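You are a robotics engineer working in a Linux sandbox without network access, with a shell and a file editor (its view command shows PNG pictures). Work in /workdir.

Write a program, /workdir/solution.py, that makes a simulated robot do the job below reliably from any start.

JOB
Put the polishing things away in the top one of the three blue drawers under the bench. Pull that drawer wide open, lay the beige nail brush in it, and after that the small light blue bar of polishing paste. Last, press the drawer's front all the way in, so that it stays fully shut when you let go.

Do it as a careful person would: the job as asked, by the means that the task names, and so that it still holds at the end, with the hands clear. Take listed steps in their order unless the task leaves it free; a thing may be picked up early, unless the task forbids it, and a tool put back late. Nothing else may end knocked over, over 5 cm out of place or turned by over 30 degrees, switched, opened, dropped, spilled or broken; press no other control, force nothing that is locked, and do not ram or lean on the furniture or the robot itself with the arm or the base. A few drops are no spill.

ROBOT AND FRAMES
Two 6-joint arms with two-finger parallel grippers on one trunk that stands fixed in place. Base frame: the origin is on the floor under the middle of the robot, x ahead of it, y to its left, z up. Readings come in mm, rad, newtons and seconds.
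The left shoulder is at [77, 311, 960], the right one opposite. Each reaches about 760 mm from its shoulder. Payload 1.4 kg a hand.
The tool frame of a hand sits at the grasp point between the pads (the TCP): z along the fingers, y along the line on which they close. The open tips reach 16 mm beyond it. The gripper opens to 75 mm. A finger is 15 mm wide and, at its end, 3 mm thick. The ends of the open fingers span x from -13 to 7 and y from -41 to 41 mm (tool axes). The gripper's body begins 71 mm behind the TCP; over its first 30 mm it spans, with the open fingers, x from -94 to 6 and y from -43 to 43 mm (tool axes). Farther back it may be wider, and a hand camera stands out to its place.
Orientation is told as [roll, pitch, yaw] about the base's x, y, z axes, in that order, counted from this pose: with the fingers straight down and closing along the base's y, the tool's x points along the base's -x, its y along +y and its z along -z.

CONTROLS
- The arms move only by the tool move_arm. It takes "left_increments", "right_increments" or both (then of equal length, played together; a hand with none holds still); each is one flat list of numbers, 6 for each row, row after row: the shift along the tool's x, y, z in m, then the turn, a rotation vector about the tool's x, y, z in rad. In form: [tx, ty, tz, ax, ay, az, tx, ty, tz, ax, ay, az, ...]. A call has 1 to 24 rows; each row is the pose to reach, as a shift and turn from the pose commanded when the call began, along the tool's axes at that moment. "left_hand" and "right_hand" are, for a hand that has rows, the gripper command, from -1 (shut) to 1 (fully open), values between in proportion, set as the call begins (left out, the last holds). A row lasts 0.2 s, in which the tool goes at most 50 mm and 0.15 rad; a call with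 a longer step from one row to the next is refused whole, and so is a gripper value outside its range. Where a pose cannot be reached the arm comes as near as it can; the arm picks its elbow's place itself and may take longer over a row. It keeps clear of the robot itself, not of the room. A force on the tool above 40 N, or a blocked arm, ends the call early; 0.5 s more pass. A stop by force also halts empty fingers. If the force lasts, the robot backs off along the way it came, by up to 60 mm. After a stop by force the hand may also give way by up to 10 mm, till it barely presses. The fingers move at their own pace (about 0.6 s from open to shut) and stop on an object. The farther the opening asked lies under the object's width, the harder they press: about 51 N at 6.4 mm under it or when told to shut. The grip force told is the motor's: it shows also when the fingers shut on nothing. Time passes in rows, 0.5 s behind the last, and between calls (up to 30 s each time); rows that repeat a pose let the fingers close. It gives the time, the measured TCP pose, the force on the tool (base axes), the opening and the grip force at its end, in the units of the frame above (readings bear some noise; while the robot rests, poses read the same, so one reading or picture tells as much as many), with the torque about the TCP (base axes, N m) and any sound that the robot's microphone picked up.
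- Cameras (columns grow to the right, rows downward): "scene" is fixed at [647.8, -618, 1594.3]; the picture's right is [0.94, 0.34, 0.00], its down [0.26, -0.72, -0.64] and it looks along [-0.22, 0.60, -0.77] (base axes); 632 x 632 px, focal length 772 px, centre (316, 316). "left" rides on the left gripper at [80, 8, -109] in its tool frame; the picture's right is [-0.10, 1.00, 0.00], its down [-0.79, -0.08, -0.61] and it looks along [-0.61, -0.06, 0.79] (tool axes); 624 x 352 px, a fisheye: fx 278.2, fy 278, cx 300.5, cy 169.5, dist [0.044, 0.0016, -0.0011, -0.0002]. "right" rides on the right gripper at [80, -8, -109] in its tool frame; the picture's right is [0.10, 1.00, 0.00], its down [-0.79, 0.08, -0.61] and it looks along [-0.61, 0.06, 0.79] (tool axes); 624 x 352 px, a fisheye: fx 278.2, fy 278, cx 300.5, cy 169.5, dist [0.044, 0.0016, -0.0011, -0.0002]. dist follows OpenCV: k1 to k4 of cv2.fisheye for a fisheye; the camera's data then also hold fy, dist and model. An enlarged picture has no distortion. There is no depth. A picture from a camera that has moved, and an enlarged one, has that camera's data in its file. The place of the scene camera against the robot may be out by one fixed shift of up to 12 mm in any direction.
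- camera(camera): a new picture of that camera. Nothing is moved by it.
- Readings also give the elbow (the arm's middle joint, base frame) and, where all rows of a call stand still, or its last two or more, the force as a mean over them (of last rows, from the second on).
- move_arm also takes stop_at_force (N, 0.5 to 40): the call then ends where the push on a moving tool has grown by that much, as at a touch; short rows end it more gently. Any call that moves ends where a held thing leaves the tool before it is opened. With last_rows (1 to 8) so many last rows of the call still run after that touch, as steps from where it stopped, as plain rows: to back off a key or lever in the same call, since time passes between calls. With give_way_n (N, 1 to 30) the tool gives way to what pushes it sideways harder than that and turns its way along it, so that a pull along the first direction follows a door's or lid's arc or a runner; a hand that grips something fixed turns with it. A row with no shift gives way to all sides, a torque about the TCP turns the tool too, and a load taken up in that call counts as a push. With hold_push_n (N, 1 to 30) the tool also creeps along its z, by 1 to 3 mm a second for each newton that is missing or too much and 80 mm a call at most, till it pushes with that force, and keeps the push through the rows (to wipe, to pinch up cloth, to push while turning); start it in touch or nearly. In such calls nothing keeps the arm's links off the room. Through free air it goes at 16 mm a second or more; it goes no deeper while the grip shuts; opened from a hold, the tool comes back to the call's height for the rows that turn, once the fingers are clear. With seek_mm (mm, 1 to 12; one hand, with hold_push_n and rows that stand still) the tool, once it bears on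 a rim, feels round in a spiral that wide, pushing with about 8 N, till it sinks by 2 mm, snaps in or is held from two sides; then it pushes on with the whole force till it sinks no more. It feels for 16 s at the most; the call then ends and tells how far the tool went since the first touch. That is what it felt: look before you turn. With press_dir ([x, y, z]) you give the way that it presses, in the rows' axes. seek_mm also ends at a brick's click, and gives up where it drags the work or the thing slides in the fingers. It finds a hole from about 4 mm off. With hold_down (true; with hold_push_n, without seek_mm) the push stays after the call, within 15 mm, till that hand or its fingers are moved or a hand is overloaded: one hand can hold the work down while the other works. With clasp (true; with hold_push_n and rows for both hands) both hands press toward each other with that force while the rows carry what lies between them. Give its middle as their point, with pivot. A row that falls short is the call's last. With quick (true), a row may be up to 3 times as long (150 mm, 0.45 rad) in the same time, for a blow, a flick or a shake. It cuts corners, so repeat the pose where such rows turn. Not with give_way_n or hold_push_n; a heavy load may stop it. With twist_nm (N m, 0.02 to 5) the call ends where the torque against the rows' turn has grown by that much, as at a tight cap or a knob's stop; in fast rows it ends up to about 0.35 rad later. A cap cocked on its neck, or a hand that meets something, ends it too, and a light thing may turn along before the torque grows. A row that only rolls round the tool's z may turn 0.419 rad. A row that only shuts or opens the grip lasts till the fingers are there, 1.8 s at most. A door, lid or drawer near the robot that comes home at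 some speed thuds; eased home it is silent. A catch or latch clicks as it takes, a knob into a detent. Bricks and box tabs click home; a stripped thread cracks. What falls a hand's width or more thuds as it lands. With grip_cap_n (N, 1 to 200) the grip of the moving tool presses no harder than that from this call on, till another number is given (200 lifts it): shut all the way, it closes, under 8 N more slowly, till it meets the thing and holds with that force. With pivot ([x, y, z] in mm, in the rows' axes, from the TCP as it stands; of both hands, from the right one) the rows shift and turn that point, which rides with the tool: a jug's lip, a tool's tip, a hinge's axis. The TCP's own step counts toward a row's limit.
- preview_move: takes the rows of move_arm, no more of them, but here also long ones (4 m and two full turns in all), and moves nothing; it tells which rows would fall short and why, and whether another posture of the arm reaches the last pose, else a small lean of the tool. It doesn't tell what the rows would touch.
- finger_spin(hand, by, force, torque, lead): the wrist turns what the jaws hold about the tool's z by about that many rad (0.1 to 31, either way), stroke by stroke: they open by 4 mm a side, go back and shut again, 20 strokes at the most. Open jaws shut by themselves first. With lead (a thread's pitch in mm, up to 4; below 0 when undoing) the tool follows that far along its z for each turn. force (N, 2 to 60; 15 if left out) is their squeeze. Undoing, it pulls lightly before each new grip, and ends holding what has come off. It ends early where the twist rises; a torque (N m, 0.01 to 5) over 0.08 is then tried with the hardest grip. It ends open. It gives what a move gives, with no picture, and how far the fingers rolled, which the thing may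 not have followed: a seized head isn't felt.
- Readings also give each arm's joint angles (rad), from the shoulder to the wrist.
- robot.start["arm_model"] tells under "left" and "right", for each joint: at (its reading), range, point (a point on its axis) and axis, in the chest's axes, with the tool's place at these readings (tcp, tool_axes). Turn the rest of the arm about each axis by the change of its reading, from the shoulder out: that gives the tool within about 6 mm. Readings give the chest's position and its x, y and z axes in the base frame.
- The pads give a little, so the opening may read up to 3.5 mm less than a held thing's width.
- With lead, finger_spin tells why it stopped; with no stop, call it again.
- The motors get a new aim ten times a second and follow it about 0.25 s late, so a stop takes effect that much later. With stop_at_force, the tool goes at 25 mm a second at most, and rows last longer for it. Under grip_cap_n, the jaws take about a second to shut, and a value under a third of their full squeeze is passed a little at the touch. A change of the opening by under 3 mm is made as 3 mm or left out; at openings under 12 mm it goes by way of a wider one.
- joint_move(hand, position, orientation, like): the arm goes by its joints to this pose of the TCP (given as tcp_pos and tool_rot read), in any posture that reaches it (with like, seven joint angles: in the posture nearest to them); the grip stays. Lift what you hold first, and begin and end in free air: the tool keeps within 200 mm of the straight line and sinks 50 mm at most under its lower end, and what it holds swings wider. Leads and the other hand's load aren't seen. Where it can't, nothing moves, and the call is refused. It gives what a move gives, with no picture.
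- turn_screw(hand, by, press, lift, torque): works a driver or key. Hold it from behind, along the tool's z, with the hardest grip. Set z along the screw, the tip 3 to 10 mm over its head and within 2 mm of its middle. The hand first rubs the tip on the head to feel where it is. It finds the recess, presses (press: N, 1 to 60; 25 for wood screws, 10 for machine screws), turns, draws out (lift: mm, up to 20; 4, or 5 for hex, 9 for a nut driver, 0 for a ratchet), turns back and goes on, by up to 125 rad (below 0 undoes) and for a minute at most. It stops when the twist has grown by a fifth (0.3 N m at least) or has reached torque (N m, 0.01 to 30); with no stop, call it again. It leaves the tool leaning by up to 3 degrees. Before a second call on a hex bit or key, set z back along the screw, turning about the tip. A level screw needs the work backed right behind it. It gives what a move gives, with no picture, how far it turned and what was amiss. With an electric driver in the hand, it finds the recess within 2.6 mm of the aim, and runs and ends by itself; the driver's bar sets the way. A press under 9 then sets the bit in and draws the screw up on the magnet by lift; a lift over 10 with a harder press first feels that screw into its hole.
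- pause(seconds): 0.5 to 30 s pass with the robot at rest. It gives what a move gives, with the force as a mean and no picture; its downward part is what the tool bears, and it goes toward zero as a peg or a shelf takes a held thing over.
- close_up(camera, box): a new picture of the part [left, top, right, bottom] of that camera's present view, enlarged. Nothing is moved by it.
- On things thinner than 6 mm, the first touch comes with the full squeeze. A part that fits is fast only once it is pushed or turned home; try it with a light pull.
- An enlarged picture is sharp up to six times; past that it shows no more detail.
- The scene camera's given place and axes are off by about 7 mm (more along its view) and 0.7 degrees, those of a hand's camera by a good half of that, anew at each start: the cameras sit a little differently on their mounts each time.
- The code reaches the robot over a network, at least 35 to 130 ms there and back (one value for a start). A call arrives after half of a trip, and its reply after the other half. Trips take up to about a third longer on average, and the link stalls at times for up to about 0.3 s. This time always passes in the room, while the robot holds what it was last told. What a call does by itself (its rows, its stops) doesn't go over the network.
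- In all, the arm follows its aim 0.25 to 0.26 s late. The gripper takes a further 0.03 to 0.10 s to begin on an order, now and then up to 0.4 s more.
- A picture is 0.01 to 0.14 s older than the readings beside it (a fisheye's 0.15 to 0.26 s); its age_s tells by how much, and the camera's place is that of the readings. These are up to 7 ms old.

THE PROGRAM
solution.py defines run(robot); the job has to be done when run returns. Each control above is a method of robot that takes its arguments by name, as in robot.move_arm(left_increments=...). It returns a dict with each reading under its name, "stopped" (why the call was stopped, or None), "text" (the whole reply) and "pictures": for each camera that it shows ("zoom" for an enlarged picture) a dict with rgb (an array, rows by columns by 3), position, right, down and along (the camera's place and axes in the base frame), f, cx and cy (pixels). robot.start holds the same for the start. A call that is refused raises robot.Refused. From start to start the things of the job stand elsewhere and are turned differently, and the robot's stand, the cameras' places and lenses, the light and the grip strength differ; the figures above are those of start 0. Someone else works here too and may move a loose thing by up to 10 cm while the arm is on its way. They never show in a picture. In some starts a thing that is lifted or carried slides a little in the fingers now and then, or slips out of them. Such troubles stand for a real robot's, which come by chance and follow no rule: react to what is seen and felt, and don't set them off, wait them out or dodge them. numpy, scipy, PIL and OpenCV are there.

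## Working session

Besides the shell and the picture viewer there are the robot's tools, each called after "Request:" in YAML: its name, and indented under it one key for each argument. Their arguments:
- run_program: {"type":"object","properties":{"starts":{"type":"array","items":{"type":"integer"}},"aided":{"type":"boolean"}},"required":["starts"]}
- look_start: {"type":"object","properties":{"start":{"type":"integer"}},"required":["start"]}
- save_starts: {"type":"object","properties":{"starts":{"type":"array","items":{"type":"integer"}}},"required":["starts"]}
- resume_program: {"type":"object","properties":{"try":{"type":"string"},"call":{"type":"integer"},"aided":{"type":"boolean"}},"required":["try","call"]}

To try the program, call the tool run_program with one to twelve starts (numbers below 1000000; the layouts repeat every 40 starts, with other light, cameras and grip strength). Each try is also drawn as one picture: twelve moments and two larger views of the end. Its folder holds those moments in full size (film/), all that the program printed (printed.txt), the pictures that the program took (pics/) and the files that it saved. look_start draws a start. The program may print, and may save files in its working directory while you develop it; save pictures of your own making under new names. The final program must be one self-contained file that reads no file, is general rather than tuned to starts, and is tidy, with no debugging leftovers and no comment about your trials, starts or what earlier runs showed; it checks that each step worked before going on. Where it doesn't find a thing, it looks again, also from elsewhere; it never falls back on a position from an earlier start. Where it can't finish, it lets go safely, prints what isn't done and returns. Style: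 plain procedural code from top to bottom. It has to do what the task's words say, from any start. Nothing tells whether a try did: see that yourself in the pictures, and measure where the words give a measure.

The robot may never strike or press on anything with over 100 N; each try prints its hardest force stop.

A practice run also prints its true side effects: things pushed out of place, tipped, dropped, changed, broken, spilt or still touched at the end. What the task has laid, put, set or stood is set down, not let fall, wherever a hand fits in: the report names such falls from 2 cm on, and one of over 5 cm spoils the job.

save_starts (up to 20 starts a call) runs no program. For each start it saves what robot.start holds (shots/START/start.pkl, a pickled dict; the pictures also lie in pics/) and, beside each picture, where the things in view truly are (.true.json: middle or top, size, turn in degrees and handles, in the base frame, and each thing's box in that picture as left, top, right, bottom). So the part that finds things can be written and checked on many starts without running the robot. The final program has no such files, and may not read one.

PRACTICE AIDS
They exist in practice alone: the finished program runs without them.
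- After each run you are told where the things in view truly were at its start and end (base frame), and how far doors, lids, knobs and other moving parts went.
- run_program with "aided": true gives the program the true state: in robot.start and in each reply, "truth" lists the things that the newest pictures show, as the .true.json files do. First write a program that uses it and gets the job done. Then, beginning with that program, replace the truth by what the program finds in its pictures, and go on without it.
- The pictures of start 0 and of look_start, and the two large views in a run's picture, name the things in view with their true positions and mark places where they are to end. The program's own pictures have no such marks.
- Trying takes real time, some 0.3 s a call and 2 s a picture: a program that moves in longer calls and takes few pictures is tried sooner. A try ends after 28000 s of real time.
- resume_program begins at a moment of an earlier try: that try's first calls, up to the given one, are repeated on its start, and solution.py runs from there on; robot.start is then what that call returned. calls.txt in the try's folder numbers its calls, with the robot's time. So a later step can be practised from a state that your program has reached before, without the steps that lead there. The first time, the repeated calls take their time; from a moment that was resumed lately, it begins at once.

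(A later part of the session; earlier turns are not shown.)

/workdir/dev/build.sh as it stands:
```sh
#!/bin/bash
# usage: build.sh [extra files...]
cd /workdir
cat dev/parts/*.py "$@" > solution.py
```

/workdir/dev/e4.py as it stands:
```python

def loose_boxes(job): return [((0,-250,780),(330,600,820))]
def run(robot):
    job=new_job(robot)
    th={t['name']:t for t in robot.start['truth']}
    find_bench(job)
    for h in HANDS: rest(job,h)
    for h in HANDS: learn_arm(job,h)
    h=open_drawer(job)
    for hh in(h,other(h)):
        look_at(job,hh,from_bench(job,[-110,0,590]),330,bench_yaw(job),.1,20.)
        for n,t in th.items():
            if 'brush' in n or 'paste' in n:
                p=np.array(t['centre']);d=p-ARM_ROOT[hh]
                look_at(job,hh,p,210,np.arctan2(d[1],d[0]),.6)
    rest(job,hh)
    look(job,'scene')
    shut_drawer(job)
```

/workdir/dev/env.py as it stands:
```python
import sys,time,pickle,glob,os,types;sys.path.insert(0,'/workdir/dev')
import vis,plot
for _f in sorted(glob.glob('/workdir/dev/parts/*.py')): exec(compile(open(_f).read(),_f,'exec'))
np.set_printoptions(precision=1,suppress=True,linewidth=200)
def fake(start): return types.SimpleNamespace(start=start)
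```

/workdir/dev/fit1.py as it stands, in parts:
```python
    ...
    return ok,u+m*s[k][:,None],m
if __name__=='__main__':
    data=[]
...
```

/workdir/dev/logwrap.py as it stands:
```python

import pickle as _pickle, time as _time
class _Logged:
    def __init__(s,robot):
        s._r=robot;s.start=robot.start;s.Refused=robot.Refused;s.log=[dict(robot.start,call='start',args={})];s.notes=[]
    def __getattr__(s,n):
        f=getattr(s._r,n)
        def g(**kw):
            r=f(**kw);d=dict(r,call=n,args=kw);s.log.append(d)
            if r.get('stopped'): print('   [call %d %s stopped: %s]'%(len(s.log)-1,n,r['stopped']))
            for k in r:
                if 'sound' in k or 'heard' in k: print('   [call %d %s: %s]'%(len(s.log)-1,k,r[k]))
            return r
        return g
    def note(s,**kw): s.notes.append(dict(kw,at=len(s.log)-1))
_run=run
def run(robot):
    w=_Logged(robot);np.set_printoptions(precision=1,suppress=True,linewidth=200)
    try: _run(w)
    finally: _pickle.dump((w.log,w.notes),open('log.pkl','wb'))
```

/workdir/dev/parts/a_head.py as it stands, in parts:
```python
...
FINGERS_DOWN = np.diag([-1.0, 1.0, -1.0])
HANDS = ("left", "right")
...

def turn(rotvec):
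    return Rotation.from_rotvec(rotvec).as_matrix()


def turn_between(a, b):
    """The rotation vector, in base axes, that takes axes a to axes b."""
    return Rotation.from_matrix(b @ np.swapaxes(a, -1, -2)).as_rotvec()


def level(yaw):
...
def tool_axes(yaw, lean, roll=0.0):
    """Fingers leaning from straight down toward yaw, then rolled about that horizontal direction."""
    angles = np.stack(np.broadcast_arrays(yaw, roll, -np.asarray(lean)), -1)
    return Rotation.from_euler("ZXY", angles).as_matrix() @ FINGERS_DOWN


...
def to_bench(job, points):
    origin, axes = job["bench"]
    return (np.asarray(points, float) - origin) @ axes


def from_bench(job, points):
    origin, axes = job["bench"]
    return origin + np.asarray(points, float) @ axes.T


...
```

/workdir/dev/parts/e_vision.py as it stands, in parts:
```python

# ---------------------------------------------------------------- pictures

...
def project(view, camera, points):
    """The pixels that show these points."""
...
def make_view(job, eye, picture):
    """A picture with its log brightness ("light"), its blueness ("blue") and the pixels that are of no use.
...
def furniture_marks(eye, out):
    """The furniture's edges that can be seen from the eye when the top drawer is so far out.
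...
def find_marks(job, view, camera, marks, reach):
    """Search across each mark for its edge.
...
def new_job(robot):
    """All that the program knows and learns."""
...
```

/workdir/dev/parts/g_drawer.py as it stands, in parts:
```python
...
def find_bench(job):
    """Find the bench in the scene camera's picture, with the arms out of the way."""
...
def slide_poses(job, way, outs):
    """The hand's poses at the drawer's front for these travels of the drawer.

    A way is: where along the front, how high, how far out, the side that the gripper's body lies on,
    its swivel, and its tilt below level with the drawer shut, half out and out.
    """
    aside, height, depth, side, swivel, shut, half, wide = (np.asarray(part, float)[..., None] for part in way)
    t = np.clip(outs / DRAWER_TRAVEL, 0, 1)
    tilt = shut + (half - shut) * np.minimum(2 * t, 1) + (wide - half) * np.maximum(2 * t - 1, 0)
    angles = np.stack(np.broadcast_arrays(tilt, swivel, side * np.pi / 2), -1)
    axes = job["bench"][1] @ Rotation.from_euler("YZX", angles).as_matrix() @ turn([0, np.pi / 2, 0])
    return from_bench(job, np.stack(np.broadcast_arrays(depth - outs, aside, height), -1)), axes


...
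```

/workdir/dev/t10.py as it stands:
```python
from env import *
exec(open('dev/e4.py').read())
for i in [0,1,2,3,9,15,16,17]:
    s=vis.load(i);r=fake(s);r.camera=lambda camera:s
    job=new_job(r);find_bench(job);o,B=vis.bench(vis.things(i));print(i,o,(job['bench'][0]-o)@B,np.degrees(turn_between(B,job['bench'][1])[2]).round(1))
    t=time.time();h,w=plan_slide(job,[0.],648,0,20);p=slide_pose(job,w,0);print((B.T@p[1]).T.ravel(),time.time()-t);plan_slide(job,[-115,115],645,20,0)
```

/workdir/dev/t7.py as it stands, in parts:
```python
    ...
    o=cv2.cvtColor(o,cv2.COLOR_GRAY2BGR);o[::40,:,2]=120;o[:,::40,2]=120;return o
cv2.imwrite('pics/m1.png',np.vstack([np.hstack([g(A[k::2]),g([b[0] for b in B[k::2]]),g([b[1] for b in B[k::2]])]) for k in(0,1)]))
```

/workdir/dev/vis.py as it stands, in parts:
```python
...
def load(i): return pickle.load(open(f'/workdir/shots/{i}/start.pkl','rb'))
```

```bash
cd /workdir; python3 - <<'EOF'
s=open('dev/parts/a_head.py').read()
s=s.replace('''def turn(rotvec):
    return Rotation.from_rotvec(rotvec).as_matrix()
''','''def turn(rotvec):
    """The matrix of a rotation vector (or of many)."""
    return Rotation.from_rotvec(np.reshape(rotvec, (-1, 3))).as_matrix().reshape(np.shape(rotvec) + (3,))


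def about(axis, angle):
    """The matrix that turns by an angle (or by many) about the x, y or z axis."""
    return turn(np.multiply.outer(angle, np.eye(3)["xyz".index(axis)]))
''')
s=s.replace('''    angles = np.stack(np.broadcast_arrays(yaw, roll, -np.asarray(lean)), -1)
    return Rotation.from_euler("ZXY", angles).as_matrix() @ FINGERS_DOWN''','''    return about("z", yaw) @ about("x", roll) @ about("y", -lean) @ FINGERS_DOWN''')
open('dev/parts/a_head.py','w').write(s)
s=open('dev/parts/g_drawer.py').read()
s=s.replace('''    angles = np.stack(np.broadcast_arrays(tilt, swivel, side * np.pi / 2), -1)
    axes = job["bench"][1] @ Rotation.from_euler("YZX", angles).as_matrix() @ turn([0, np.pi / 2, 0])
''','''    axes = job["bench"][1] @ about("y", tilt) @ about("z", swivel) @ about("x", side * np.pi / 2) @ about("y", np.pi / 2)
''')
open('dev/parts/g_drawer.py','w').write(s)
EOF
python3 dev/t10.py
```

```text
bench (np.float64(1.580277815242247), np.int64(226), 262, np.int64(27), np.int64(33), np.float64(0.38978448759724726)) True
0 [646. -12.   0.] [-0.8  1.4  0. ] 0.0
slide left [  0. 648.   0.   1.] [-30.  30.  35.  80.] gap -148.0 spare -48.0
slide right [  0. 648.   0.   1.] [ 0. 30. 35. 35.] gap 40.0 spare 24.0
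[-0.   1.  -0.   0.5  0.   0.9  0.9  0.  -0.5] 0.09623551368713379
slide left [115. 645.  20.   1.] [-30.  30.  35.  80.] gap 11.0 spare 66.0
slide right [115. 645.  20.  -1.] [ 0. 30. 35. 65.] gap 25.0 spare 39.0
bench (np.float64(0.5389520264392251), np.int64(173), 202, np.int64(24), np.int64(30), np.float64(0.36233934720339483)) True
1 [698. -65.   0.] [8.8 3.2 0. ] -0.1
slide left [  0. 648.   0.  -1.] [-15.  30.  35.  35.] gap -132.0 spare -25.0
slide right [  0. 648.   0.  -1.] [30. 30. 35. 65.] gap 33.0 spare 23.0
[ 0.4 -0.9 -0.3 -0.5  0.  -0.9  0.8  0.5 -0.4] 0.09874343872070312
slide left [115. 645.  20.   1.] [-30.  30.  35.  65.] gap 18.0 spare 2.0
slide right [-115.  645.   20.    1.] [ 0. 30. 35. 65.] gap 25.0 spare 28.0
bench (np.float64(0.10674196880597443), np.int64(118), 191, np.int64(24), np.int64(28), np.float64(0.3739631906676432)) True
2 [648. -65.   0.] [ 9.4 20.2  0. ] 0.1
slide left [  0. 648.   0.   1.] [-30.  30.  35.  65.] gap 19.0 spare 19.0
slide right [  0. 648.   0.  -1.] [ 0. 30. 35. 65.] gap 30.0 spare 18.0
[ 0.  -1.  -0.  -0.5 -0.  -0.9  0.9  0.  -0.5] 0.09397435188293457
slide left [115. 645.  20.   1.] [-15.  30.  35.  65.] gap 24.0 spare 39.0
slide right [-115.  645.   20.   -1.] [ 0. 30. 35. 65.] gap 25.0 spare 49.0
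bench (np.float64(2.1424571014779836), np.int64(238), 277, np.int64(29), np.int64(35), np.float64(0.41292388403737607)) True
3 [646. -12.   0.] [ 4.  14.2  0. ] 0.1
slide left [  0. 648.   0.   1.] [-30.  30.  35.  80.] gap -134.0 spare -34.0
slide right [  0. 648.   0.   1.] [ 0. 30. 35. 35.] gap 40.0 spare 25.0
[-0.   1.  -0.   0.5  0.   0.9  0.9  0.  -0.5] 0.10551071166992188
slide left [115. 645.  20.   1.] [-30.  30.  35.  80.] gap 11.0 spare 79.0
slide right [115. 645.  20.  -1.] [ 0. 30. 35. 65.] gap 25.0 spare 46.0
bench (np.float64(0.6334934062674009), np.int64(122), 179, np.int64(18), np.int64(35), np.float64(0.3859530083299272)) True
9 [ 598. -115.    0.] [-7.7 11.7  0. ] -0.3
slide left [  0. 648.   0.   1.] [-15.  30.  35.  80.] gap 21.0 spare 9.0
slide right [  0. 648.   0.  -1.] [ 0. 30. 35. 80.] gap 25.0 spare 87.0
[-0.  -1.  -0.  -0.5  0.  -0.9  0.9 -0.  -0.5] 0.09750032424926758
slide left [115. 645.  20.   1.] [ 0. 30. 35. 80.] gap 18.0 spare 33.0
slide right [-115.  645.   20.   -1.] [ 0. 30. 35. 80.] gap 18.0 spare 29.0
bench (np.float64(0.7702718800291957), np.int64(88), 230, np.int64(0), np.int64(26), np.float64(0.5)) False
15 [598. -65.   0.] [ -4.8 -24.4   0. ] 0.0
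slide left [  0. 648.   0.   1.] [-15.  30.  35.  80.] gap 23.0 spare 16.0
slide right [  0. 648.   0.  -1.] [ 0. 30. 35. 80.] gap 25.0 spare 88.0
[ 0.  -1.  -0.  -0.5 -0.  -0.9  0.9  0.  -0.5] 0.09974145889282227
slide left [115. 645.  20.   1.] [ 0. 30. 35. 80.] gap 18.0 spare 39.0
slide right [-115.  645.   20.   -1.] [ 0. 30. 35. 80.] gap 18.0 spare 36.0
bench (np.float64(2.9553107654173663), np.int64(231), 263, np.int64(26), np.int64(34), np.float64(0.42097157954797054)) True
16 [ 483. -504.    0.] [-18.9   7.9   0. ] -0.2
slide left [  0. 648.   0.  -1.] [ 0. 20. 20. 35.] gap -260.0 spare -160.0
slide right [  0. 648.   0.  -1.] [-30.  30.  35.  35.] gap 9.0 spare 64.0
[-0.4 -0.9  0.2 -0.5  0.  -0.9  0.7 -0.5 -0.4] 0.09626650810241699
slide left [115. 645.  20.  -1.] [ 0. 20. 20. 35.] gap -256.0 spare -156.0
slide right [115. 645.  20.  -1.] [-15.  20.  20.  35.] gap 28.0 spare 43.0
bench (np.float64(0.599883132907449), np.int64(179), 259, np.int64(34), np.int64(37), np.float64(0.40924873476622603)) True
17 [575.  59.   0.] [9.5 1.6 0. ] -0.0
slide left [  0. 648.   0.   1.] [-30.  30.  35.  80.] gap 10.0 spare 50.0
slide right [  0. 648.   0.  -1.] [ 0. 30. 35. 65.] gap 33.0 spare 30.0
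[-0.  -1.  -0.  -0.5  0.  -0.9  0.9 -0.  -0.5] 0.08854556083679199
slide left [115. 645.  20.   1.] [ 0. 30. 35. 80.] gap 18.0 spare 31.0
slide right [-115.  645.   20.    1.] [-15.  30.  35.  35.] gap 29.0 spare 16.0
```

```bash
cd /workdir; dev/build.sh dev/e4.py dev/logwrap.py; python3 -c "import ast;ast.parse(open('solution.py').read())"; wc -l solution.py
```

```text
889 solution.py
```

Request:
run_program:
  starts: [1,9,16]
  aided: true

```text
start 1: the program ran to its end; ended at 95 s after 60 calls; force stops 1, the hardest at 46 N; side effects: none; picture: runs/006_start1/film.png
truly, at the start (base frame, mm): top drawer middle [876.0, -65.0, 612.0], slid to 0.0 (shut 0.0, open 320.0); nail brush middle [736.0, 57.0, 797.0], turned -84.0 degrees; polishing paste bar middle [775.0, 225.0, 789.0], turned -40.0 degrees
truly, at the end (base frame, mm): top drawer middle [876.0, -65.0, 612.0], slid to -0.0 (shut 0.0, open 320.0); nail brush middle [736.0, 57.0, 797.0], turned -84.0 degrees; polishing paste bar middle [775.0, 225.0, 789.0], turned -40.0 degrees; plaster spatula middle [916.0, -200.0, 587.0], turned 0.0 degrees; lower impression tray middle [867.0, -38.0, 587.0], turned -94.0 degrees; middle drawer middle [862.0, -65.0, 430.0], slid to 0.0 (shut 0.0, open 320.0); upper impression tray middle [866.0, 57.0, 587.0], turned -85.0 degrees; sponge middle [1005.0, -50.0, 796.0]; tall snuffing thimble middle [980.0, 90.0, 797.0], turned -90.0 degrees; kitchen scale middle [1090.0, -225.0, 789.0], turned -90.0 degrees
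truly, parts that move: top drawer slides from 0 (shut) to 320 (open) mm: 0 at the start, 0 to 316.2 on the way, -0 at the end; middle drawer slides from 0 (shut) to 320 (open) mm: 0 at the start, 0 to 0 on the way, 0 at the end
bench (np.float64(0.5795295574333299), np.int64(171), 202, np.int64(24), np.int64(30), np.float64(0.36251562972358375)) True
learn left (array([  3.5,  97. , 110. ,  55. ,  57. ,   0.4]), np.True_)
learn left (array([  6.8, 141. , 154. ,  61. ,  67. ,   0.5]), np.True_)
learn left (array([  3.8, 154. , 164. ,  62. ,  65. ,   0.4]), np.True_)
learn right (array([  4.2, 114. , 124. ,  65. ,  65. ,   0.4]), np.True_)
learn right (array([  4. , 119. , 153. ,  54. ,  56. ,   0.4]), np.True_)
learn right (array([  2.9, 151. , 155. ,  66. ,  66. ,   0.4]), np.True_)
slide left [  0. 648.   0.   1.] [-30.  30.  35.  35.] gap -123.0 spare -23.0
slide right [  0. 648.   0.  -1.] [15. 30. 35. 65.] gap 39.0 spare 26.0
at handle [ 13.4 126.  142.   36.   38.    0.4]
grip 9.8 [ -0.3   1.5 647.2]
pulled 9.8 [-323.1    3.5  649. ] [3.1, 2.2, -6.1]
measure right None [  3.2  75.  113.   23.   54.    2.4]
measure scene None [  0.5 111.  196.   36.   84.    2.1]
slide left [115. 645.  20.   1.] [-30.  30.  35.  65.] gap 18.0 spare 8.0
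slide right [-115.  645.   20.   -1.] [ 0. 30. 35. 65.] gap 25.0 spare 32.0
pushed [ -32.1 -114.   633.7] [-12.6  -2.7   7.1]
   [call 49 heard: thud]
press [  12.2 -113.3  642.5] [-3.7 -0.3  3.2] [0.1]
press [  18.5 -112.   647.2] [-15.5  -3.5   8.9] [-0.0]
press [  19.7 -111.2  645.1] [-20.1  -3.5  11.6] [-0.0]
press [  21.4 -110.2  642.7] [-15.4  -2.2   8.8] [-0.0]
press [  23.  -109.2  638.7] [-15.6  -1.3   9.4] [-0.0]
press [  25.4 -108.   634.5] [-15.5  -1.5   9.1] [-0.0]
press [  27.3 -107.6  631.3] [-26.   -2.9  14.8] [-0.0]
   [call 56 move_arm stopped: stopped in row 2 (right hand): the force on the tool passed its limit at 46 N (the readings are from after the stop); the commanded pose is now the measured one]
press [  25.4 -112.2  629.8] [ 8.6  3.1 -5.5] [-0.0]
measure right 1.428715483817743 [  4.6 126.  137.   12.   12.    2.1]
measure scene -0.23720419951639538 [  0.2 137.  202.   22.   30.    0.5]

start 9: the program ran to its end; ended at 107 s after 67 calls; force stops 0; side effects: none; picture: runs/006_start9/film.png
truly, at the start (base frame, mm): top drawer middle [776.0, -115.0, 612.0], slid to 0.0 (shut 0.0, open 320.0); nail brush middle [718.0, -81.0, 797.0], turned 168.0 degrees; polishing paste bar middle [670.0, 133.0, 789.0], turned 162.0 degrees
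truly, at the end (base frame, mm): top drawer middle [776.0, -115.0, 612.0], slid to -0.0 (shut 0.0, open 320.0); nail brush middle [718.0, -81.0, 797.0], turned 168.0 degrees; polishing paste bar middle [670.0, 133.0, 789.0], turned 162.0 degrees; middle drawer middle [762.0, -115.0, 430.0], slid to 0.0 (shut 0.0, open 320.0); tall snuffing thimble middle [880.0, 40.0, 797.0], turned -90.0 degrees; sponge middle [905.0, -100.0, 796.0]; hot rim plate middle [920.0, 116.0, 789.0], turned -87.0 degrees
truly, parts that move: top drawer slides from 0 (shut) to 320 (open) mm: 0 at the start, 0 to 318.5 on the way, -0 at the end; middle drawer slides from 0 (shut) to 320 (open) mm: 0 at the start, 0 to 0 on the way, 0 at the end; kitchen scale tare button slides from 0 (shut) to 2 (open) mm: -0 at the start, -0 to -0 on the way, -0 at the end
bench (np.float64(0.9880015332548876), np.int64(127), 178, np.int64(21), np.int64(35), np.float64(0.38369494711740915)) True
learn left (array([  6.7, 100. , 122. ,  51. ,  57. ,   0.4]), np.True_)
learn left (array([  6.5, 133. , 141. ,  58. ,  64. ,   0.4]), np.True_)
learn left (array([  4.1, 159. , 162. ,  64. ,  64. ,   0.4]), np.True_)
learn right (array([  1.4,  88. , 109. ,  56. ,  62. ,   0.5]), np.True_)
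learn right (array([  9.6, 104. , 156. ,  49. ,  56. ,   0.4]), np.True_)
learn right (array([  3.5, 148. , 172. ,  63. ,  65. ,   0.4]), np.True_)
slide left [  0. 648.   0.   1.] [-30.  30.  35.  80.] gap 12.0 spare 28.0
slide right [  0. 648.   0.  -1.] [ 0. 30. 35. 80.] gap 23.0 spare 75.0
at handle [  3.4 127.  137.   31.   32.    0.4]
grip 9.6 [  1.8   0.8 649.3]
pulled 9.2 [-322.2    4.3  644.3] [4.0, 2.0, -2.5]
measure right None [ 2.6 30.  70.  13.  49.   2.4]
measure scene None [  0.9  61.  151.    0.   79.   20. ]
slide left [115. 645.  20.   1.] [ 0. 30. 35. 80.] gap 18.0 spare 27.0
slide right [-115.  645.   20.   -1.] [ 0. 30. 50. 80.] gap 18.0 spare 59.0
pushed [-28.6 121.2 638.2] [-9.7  6.1  6.5]
   [call 49 heard: thud]
press [ 13.2 114.5 649.8] [-10.3   8.1   7.4] [-0.0]
press [ 13.9 113.5 647.8] [-15.4   7.8   9.7] [-0.0]
press [ 15.1 112.  647. ] [-11.4   4.4   7.5] [-0.0]
press [ 16.7 110.5 646.1] [-14.3   5.3   8.8] [-0.0]
press [ 18.3 108.5 645.2] [-17.7   6.   10. ] [-0.0]
press [ 20.6 106.4 644.1] [-17.6   5.2  10.4] [-0.0]
press [ 22.4 104.4 643.5] [-12.7  -0.9   6.5] [-0.0]
press [ 24.7 102.5 642.9] [-22.5   4.3  12.7] [-0.0]
press [ 28.1 100.4 644.3] [-17.9   0.5  11.7] [-0.0]
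press [ 29.6  99.5 643.5] [-11.8  -4.5   6.5] [-0.0]
press [ 29.6  99.5 643.6] [-13.1  -3.8   6.4] [-0.0]
press [ 29.9  99.4 644.3] [-11.5  -4.9   5.9] [-0.0]
press [ 29.6  99.9 642.7] [-11.8  -6.2   6.5] [-0.0]
press [ 29.8  99.9 642.9] [-12.8  -6.1   5.7] [-0.0]
measure left 1.3964092519900468 [  5.5 128.  139.   13.   13.    1.4]
measure scene -0.4640687125837729 [  1.8 108.  176.   19.   34.    0.6]

start 16: the program ran to its end; ended at 99 s after 62 calls; force stops 1, the hardest at 40 N; side effects: none; picture: runs/006_start16/film.png
truly, at the start (base frame, mm): top drawer middle [609.0, -630.0, 612.0], slid to 0.0 (shut 0.0, open 320.0); nail brush middle [653.0, -548.0, 797.0], turned -56.0 degrees; polishing paste bar middle [779.0, -309.0, 789.0], turned -17.0 degrees
truly, at the end (base frame, mm): top drawer middle [609.0, -630.0, 612.0], slid to -0.0 (shut 0.0, open 320.0); nail brush middle [653.0, -548.0, 797.0], turned -56.0 degrees; polishing paste bar middle [779.0, -309.0, 789.0], turned -17.0 degrees; upper impression tray middle [688.0, -536.0, 587.0], turned -130.0 degrees; lower impression tray middle [621.0, -604.0, 587.0], turned -139.0 degrees; middle drawer middle [599.0, -620.0, 430.0], slid to 0.0 (shut 0.0, open 320.0); plaster spatula middle [542.0, -754.0, 587.0], turned -45.0 degrees; tall snuffing thimble middle [792.0, -594.0, 797.0], turned -135.0 degrees; sponge middle [711.0, -711.0, 796.0]; hot rim plate middle [874.0, -568.0, 789.0], turned -132.0 degrees
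truly, parts that move: top drawer slides from 0 (shut) to 320 (open) mm: 0 at the start, 0 to 320 on the way, -0 at the end; middle drawer slides from 0 (shut) to 320 (open) mm: 0 at the start, 0 to 0 on the way, 0 at the end; kitchen scale tare button slides from 0 (shut) to 2 (open) mm: -0 at the start, -0 to -0 on the way, -0 at the end; curing box door turns from 0 (shut) to 115 (open) degrees: 0 at the start, 0 to 0 on the way, 0 at the end; start button slides from 0 (shut) to 3 (open) mm: -0 at the start, -0 to -0 on the way, -0 at the end
bench (np.float64(2.6656486164112425), np.int64(230), 263, np.int64(26), np.int64(34), np.float64(0.42166250546402945)) True
learn left (array([  5.3, 129. , 149. ,  61. ,  66. ,   0.5]), np.True_)
learn left (array([  2.4, 184. , 186. ,  66. ,  67. ,   0.5]), np.True_)
learn left (array([  2. , 146. , 180. ,  58. ,  67. ,   0.4]), np.True_)
learn right (array([ 10.8, 108. , 119. ,  62. ,  64. ,   0.5]), np.True_)
learn right (array([  8.8, 132. , 161. ,  51. ,  58. ,   0.4]), np.True_)
learn right (array([  3.3, 164. , 178. ,  66. ,  67. ,   0.3]), np.True_)
slide left [  0. 648.   0.  -1.] [ 0. 20. 20. 35.] gap -281.0 spare -181.0
slide right [  0. 648.   0.  -1.] [-15.  30.  35.  35.] gap 8.0 spare 83.0
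at handle [  5.8 134.  137.   27.   27.    0.4]
grip 9.5 [  1.1  -0.5 650. ]
pulled 9.4 [-324.    -0.3  650.8] [6.9, -10.7, 0.0]
measure right 322.94502726700006 [ 10.  115.  138.   32.   41.    1.7]
measure scene None [  0.9 176.  238.   40.   96.    1.3]
slide left [115. 645.  20.  -1.] [ 0. 20. 20. 35.] gap -277.0 spare -177.0
slide right [115. 645.  20.  -1.] [ 0. 20. 20. 35.] gap 23.0 spare 69.0
pushed [-27.  115.6 641.3] [-5.9 -4.   6.1]
   [call 49 heard: thud]
press [ 14.5 117.5 649. ] [-1.6 -0.   1.4] [0.1]
press [ 18.3 117.  650.2] [-6.6 -2.8  6.2] [-0.0]
press [ 18.7 117.5 649.8] [-9.3 -3.4  7.9] [-0.0]
press [ 19.  117.9 649.7] [-10.5  -0.9   4.8] [-0.0]
press [ 19.3 118.1 649.3] [-15.1  -4.9   9.2] [-0.0]
press [ 19.5 117.8 649.2] [-18.6  -4.5  11. ] [-0.0]
press [ 19.8 117.9 648.9] [-22.3  -4.1  12.9] [-0.0]
press [ 20.3 118.2 648.5] [-24.6  -5.3  15.2] [-0.0]
press [ 20.7 118.4 648.3] [-27.1  -5.5  15.6] [-0.0]
   [call 58 move_arm stopped: stopped in row 2 (right hand): the force on the tool passed its limit at 40 N (the readings are from after the stop); the commanded pose is now the measured one]
press [ 17.4 113.6 651.7] [-4.7 -3.1  2.9] [-0.0]
measure right 0.20579993318067308 [  5.8 103.  111.   15.   18.    1.3]
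measure scene -0.16426197138484674 [  2.4 193.  263.   25.   34.    0.8]
```

View /workdir/runs/006_start1/film.png

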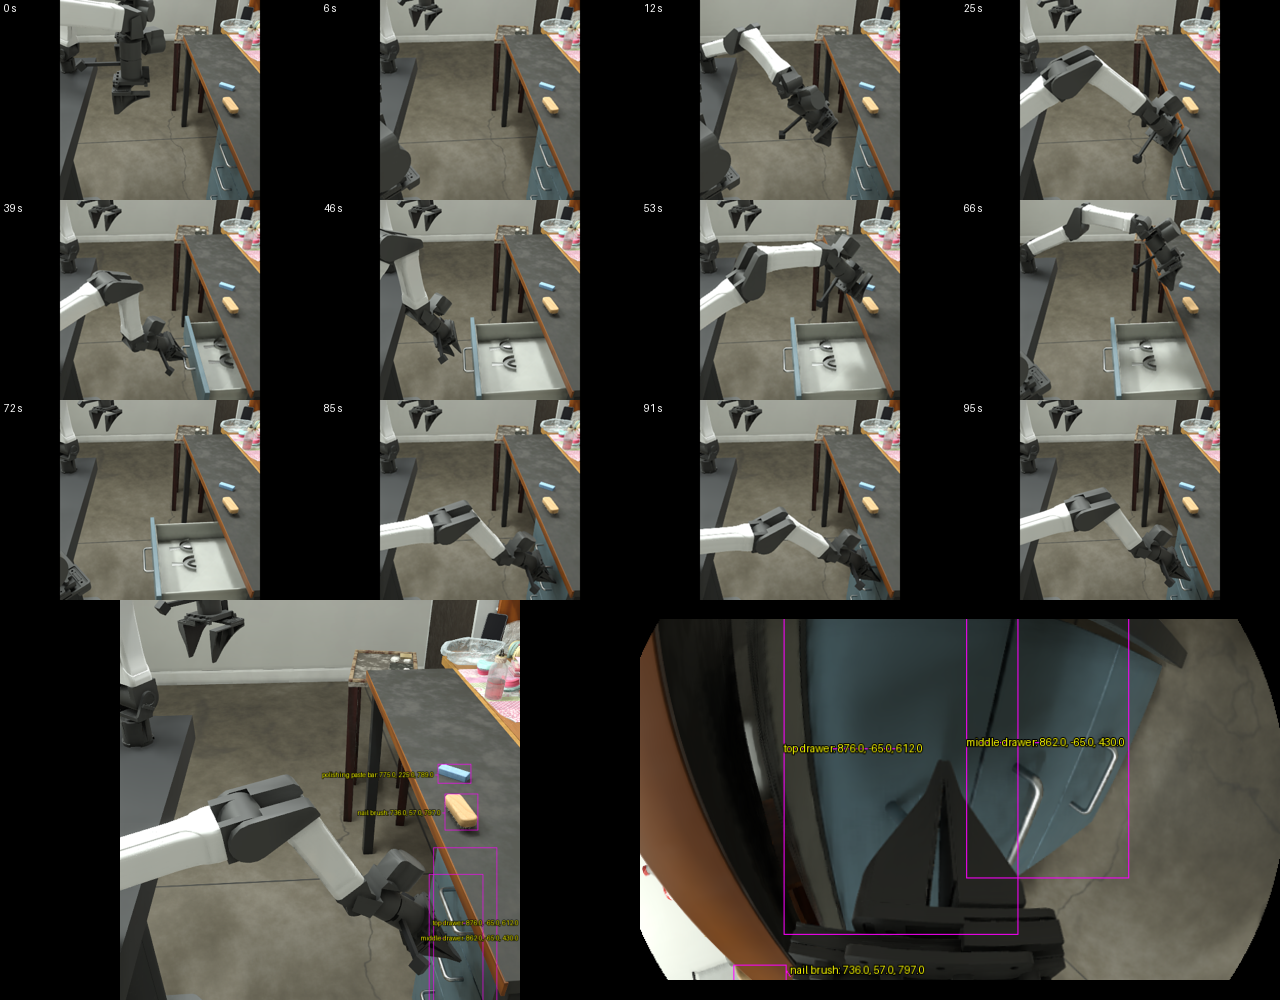

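```bash
cd /workdir; cat > dev/mont.py <<'EOF'
import sys,pickle,cv2,numpy as np
def mont(ims,name,cols=3,w=520,gain=1.3):
    ims=[cv2.resize(np.clip(i*gain,0,255).astype(np.uint8),(w,int(i.shape[0]*w/i.shape[1])),interpolation=cv2.INTER_AREA) for i in ims]
    rows=[]
    for k in range(0,len(ims),cols):
        r=ims[k:k+cols];h=max(i.shape[0] for i in r)
        rows.append(np.hstack([np.pad(i,((0,h-i.shape[0]),(0,0),(0,0))) for i in r]+[np.zeros((h,w,3),np.uint8)]*(cols-len(r))))
    cv2.imwrite(name,np.vstack(rows)[...,::-1])
if __name__=='__main__':
    log,notes=pickle.load(open(f'runs/{sys.argv[1]}/log.pkl','rb'));lo,hi=(int(a) for a in sys.argv[2:4]);ims=[]
    for k,e in enumerate(log):
        if lo<=k<=hi and e['call']=='camera':
            im=list(e['pictures'].values())[0]['rgb'].copy();cv2.putText(im,str(k),(5,22),0,.8,(255,0,255),2);ims.append(im)
    ims.sort(key=lambda i:i.shape[0]);mont(ims,'pics/m1.png')
EOF
python3 dev/mont.py 006_start1 15 45; cat runs/006_start1/calls.txt | cut -c1-100 | sed -n 14,52p
```

```text
14 25.1 s camera
15 27.0 s move_arm
16 27.0 s camera
17 31.7 s move_arm
18 31.8 s camera
19 33.1 s move_arm
20 33.8 s move_arm
21 35.0 s move_arm
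22 36.0 s move_arm
23 39.3 s move_arm
24 42.7 s move_arm
25 43.4 s move_arm
26 44.4 s move_arm
27 45.9 s move_arm
28 46.0 s camera
29 46.1 s camera
30 50.7 s move_arm
31 50.8 s camera
32 52.9 s move_arm
33 53.0 s camera
34 54.5 s move_arm
35 54.6 s camera
36 59.7 s move_arm
37 64.0 s move_arm
38 64.0 s camera
39 66.2 s move_arm
40 66.2 s camera
41 68.0 s move_arm
42 68.0 s camera
43 71.9 s move_arm
44 72.0 s camera
45 77.0 s move_arm
46 78.3 s move_arm
47 83.1 s move_arm
48 84.9 s move_arm
49 85.9 s move_arm
50 86.8 s move_arm
51 87.8 s move_arm
52 88.7 s move_arm
```

View /workdir/pics/m1.png

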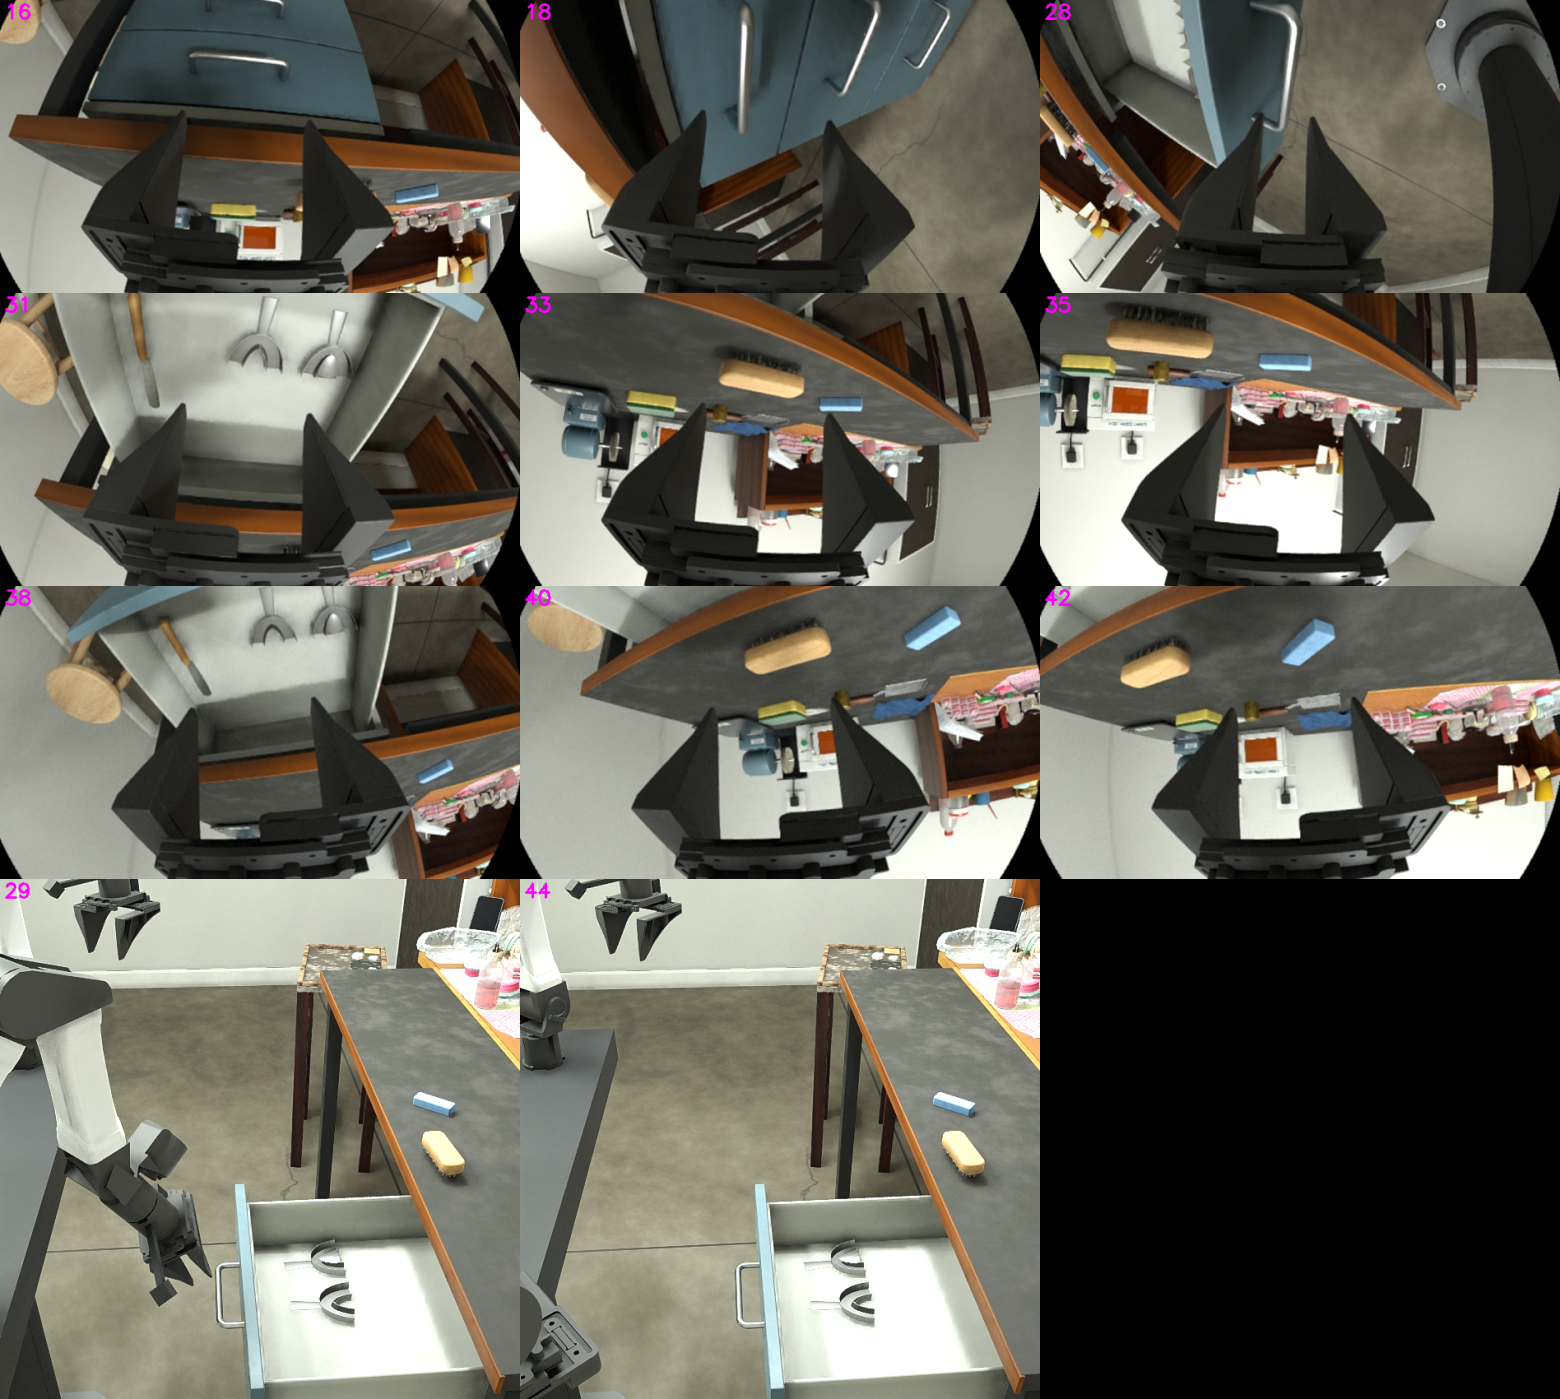

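```bash
cd /workdir; python3 - <<'EOF'
s=open('dev/logwrap.py').read()
s=s.replace("_run=run\n","""_run=run
_locate=locate
def locate(job,view,out_spread=0.5):
    import copy
    job['robot'].note(kind='locate',job=copy.deepcopy({k:v for k,v in job.items() if k not in('robot','reading','mount votes')}),eye=view['eye'],out_spread=out_spread)
    return _locate(job,view,out_spread)
""")
open('dev/logwrap.py','w').write(s)
EOF
cat >> dev/env.py <<'EOF'
from mont import mont
def overlay(job,v,out):
    im=v['rgb'].copy();cam=v['camera'];m=furniture_marks(to_bench(job,cam[0]),out)
    f,px,ac,iv=find_marks(job,v,cam,m,4);P=project(v,cam,from_bench(job,m[0]));ok=f&(np.abs(((P-px)*ac).sum(1))<1.5)
    for p,a,b in zip(P,ok,iv):
        if b: cv2.circle(im,(int(p[0]),int(p[1])),2,(0,255,0) if a else (255,0,0),-1)
    return im
def replay(run):
    """yield (k, job, view, out_spread) for each located picture"""
    log,notes=pickle.load(open(f'/workdir/runs/{run}/log.pkl','rb'))
    for n in notes:
        if n['kind']!='locate': continue
        k=n['at'];job=dict(n['job']);job['reading']=[e for e in log[:k] if 'left_tcp_pos' in e][-1]
        keep=dict(job['mount shift']);job['mount votes']={h:0. for h in HANDS}
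        global learn_mount
        lm=learn_mount;learn_mount=lambda *a:None
        v=make_view(job,n['eye'],log[k]['pictures'][n['eye']]);learn_mount=lm
        v['truth']={t['name']:t for t in log[k].get('truth',[])};v['log']=log
        yield k,job,v,n['out_spread']
EOF
cat > dev/t11.py <<'EOF'
from env import *
ims=[]
for st in (1,9,16):
    log,notes=pickle.load(open(f'runs/006_start{st}/log.pkl','rb'))
    r=fake(log[0]);r.camera=lambda camera:log[1];job=new_job(r);find_bench(job)
    for k,e in enumerate(log):
        if 'left_tcp_pos' in e: job['reading']=e
        if e['call']!='camera' or k<2: continue
        h=e['args']['camera'];job['out']=320. if 24<k<46 else 0.
        v=locate(job,make_view(job,h,e['pictures'][h]),20. if job['out'] else .5)
        if k in(28,29,31,38,44) or (st==16 and 24<k<33):
            print(st,k,v['out'],np.array(v['dbg']));ims.append(overlay(job,v,v['out'] or 318.))
ims.sort(key=lambda i:i.shape[0]);mont(ims[:9]+ims[-5::2],'pics/m1.png',gain=1.)
EOF
python3 dev/t11.py
```

```text
bench (np.float64(0.5795295574333299), np.int64(171), 202, np.int64(24), np.int64(30), np.float64(0.36251562972358375)) True
1 28 None [  3.2  75.  113.   23.   54.    2.4]
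1 29 None [  0.5 111.  196.   36.   84.    2.1]
1 31 None [ 0.5 52.  52.   5.   5.   2. ]
1 38 313.90052640908095 [ 0.9 73.  74.  21.  22.   1.8]
1 44 None [  0.1 109.  196.   34.   84.    2.1]
bench (np.float64(0.9880015332548876), np.int64(127), 178, np.int64(21), np.int64(35), np.float64(0.38369494711740915)) True
9 28 None [ 2.6 30.  70.  13.  49.   2.4]
9 29 None [  0.9  61.  151.    0.   79.   20. ]
9 31 None [ 2.1 45.  49.   0.   0.  20. ]
9 38 None [ 0.4 40.  42.   5.   5.   2.3]
9 44 None [  0.4  60.  151.    0.   79.   20. ]
bench (np.float64(2.6656486164112425), np.int64(230), 263, np.int64(26), np.int64(34), np.float64(0.42166250546402945)) True
16 28 322.94502726700006 [ 10.  115.  138.   32.   41.    1.7]
16 29 None [  0.9 176.  238.   40.   96.    1.3]
16 31 None [ 0.7 43.  47.   0.   0.  20. ]
16 38 313.6159691673255 [  6.8 160.  180.   66.   77.    1.9]
16 44 None [  0.7 181.  238.   47.   96.    1.2]
```

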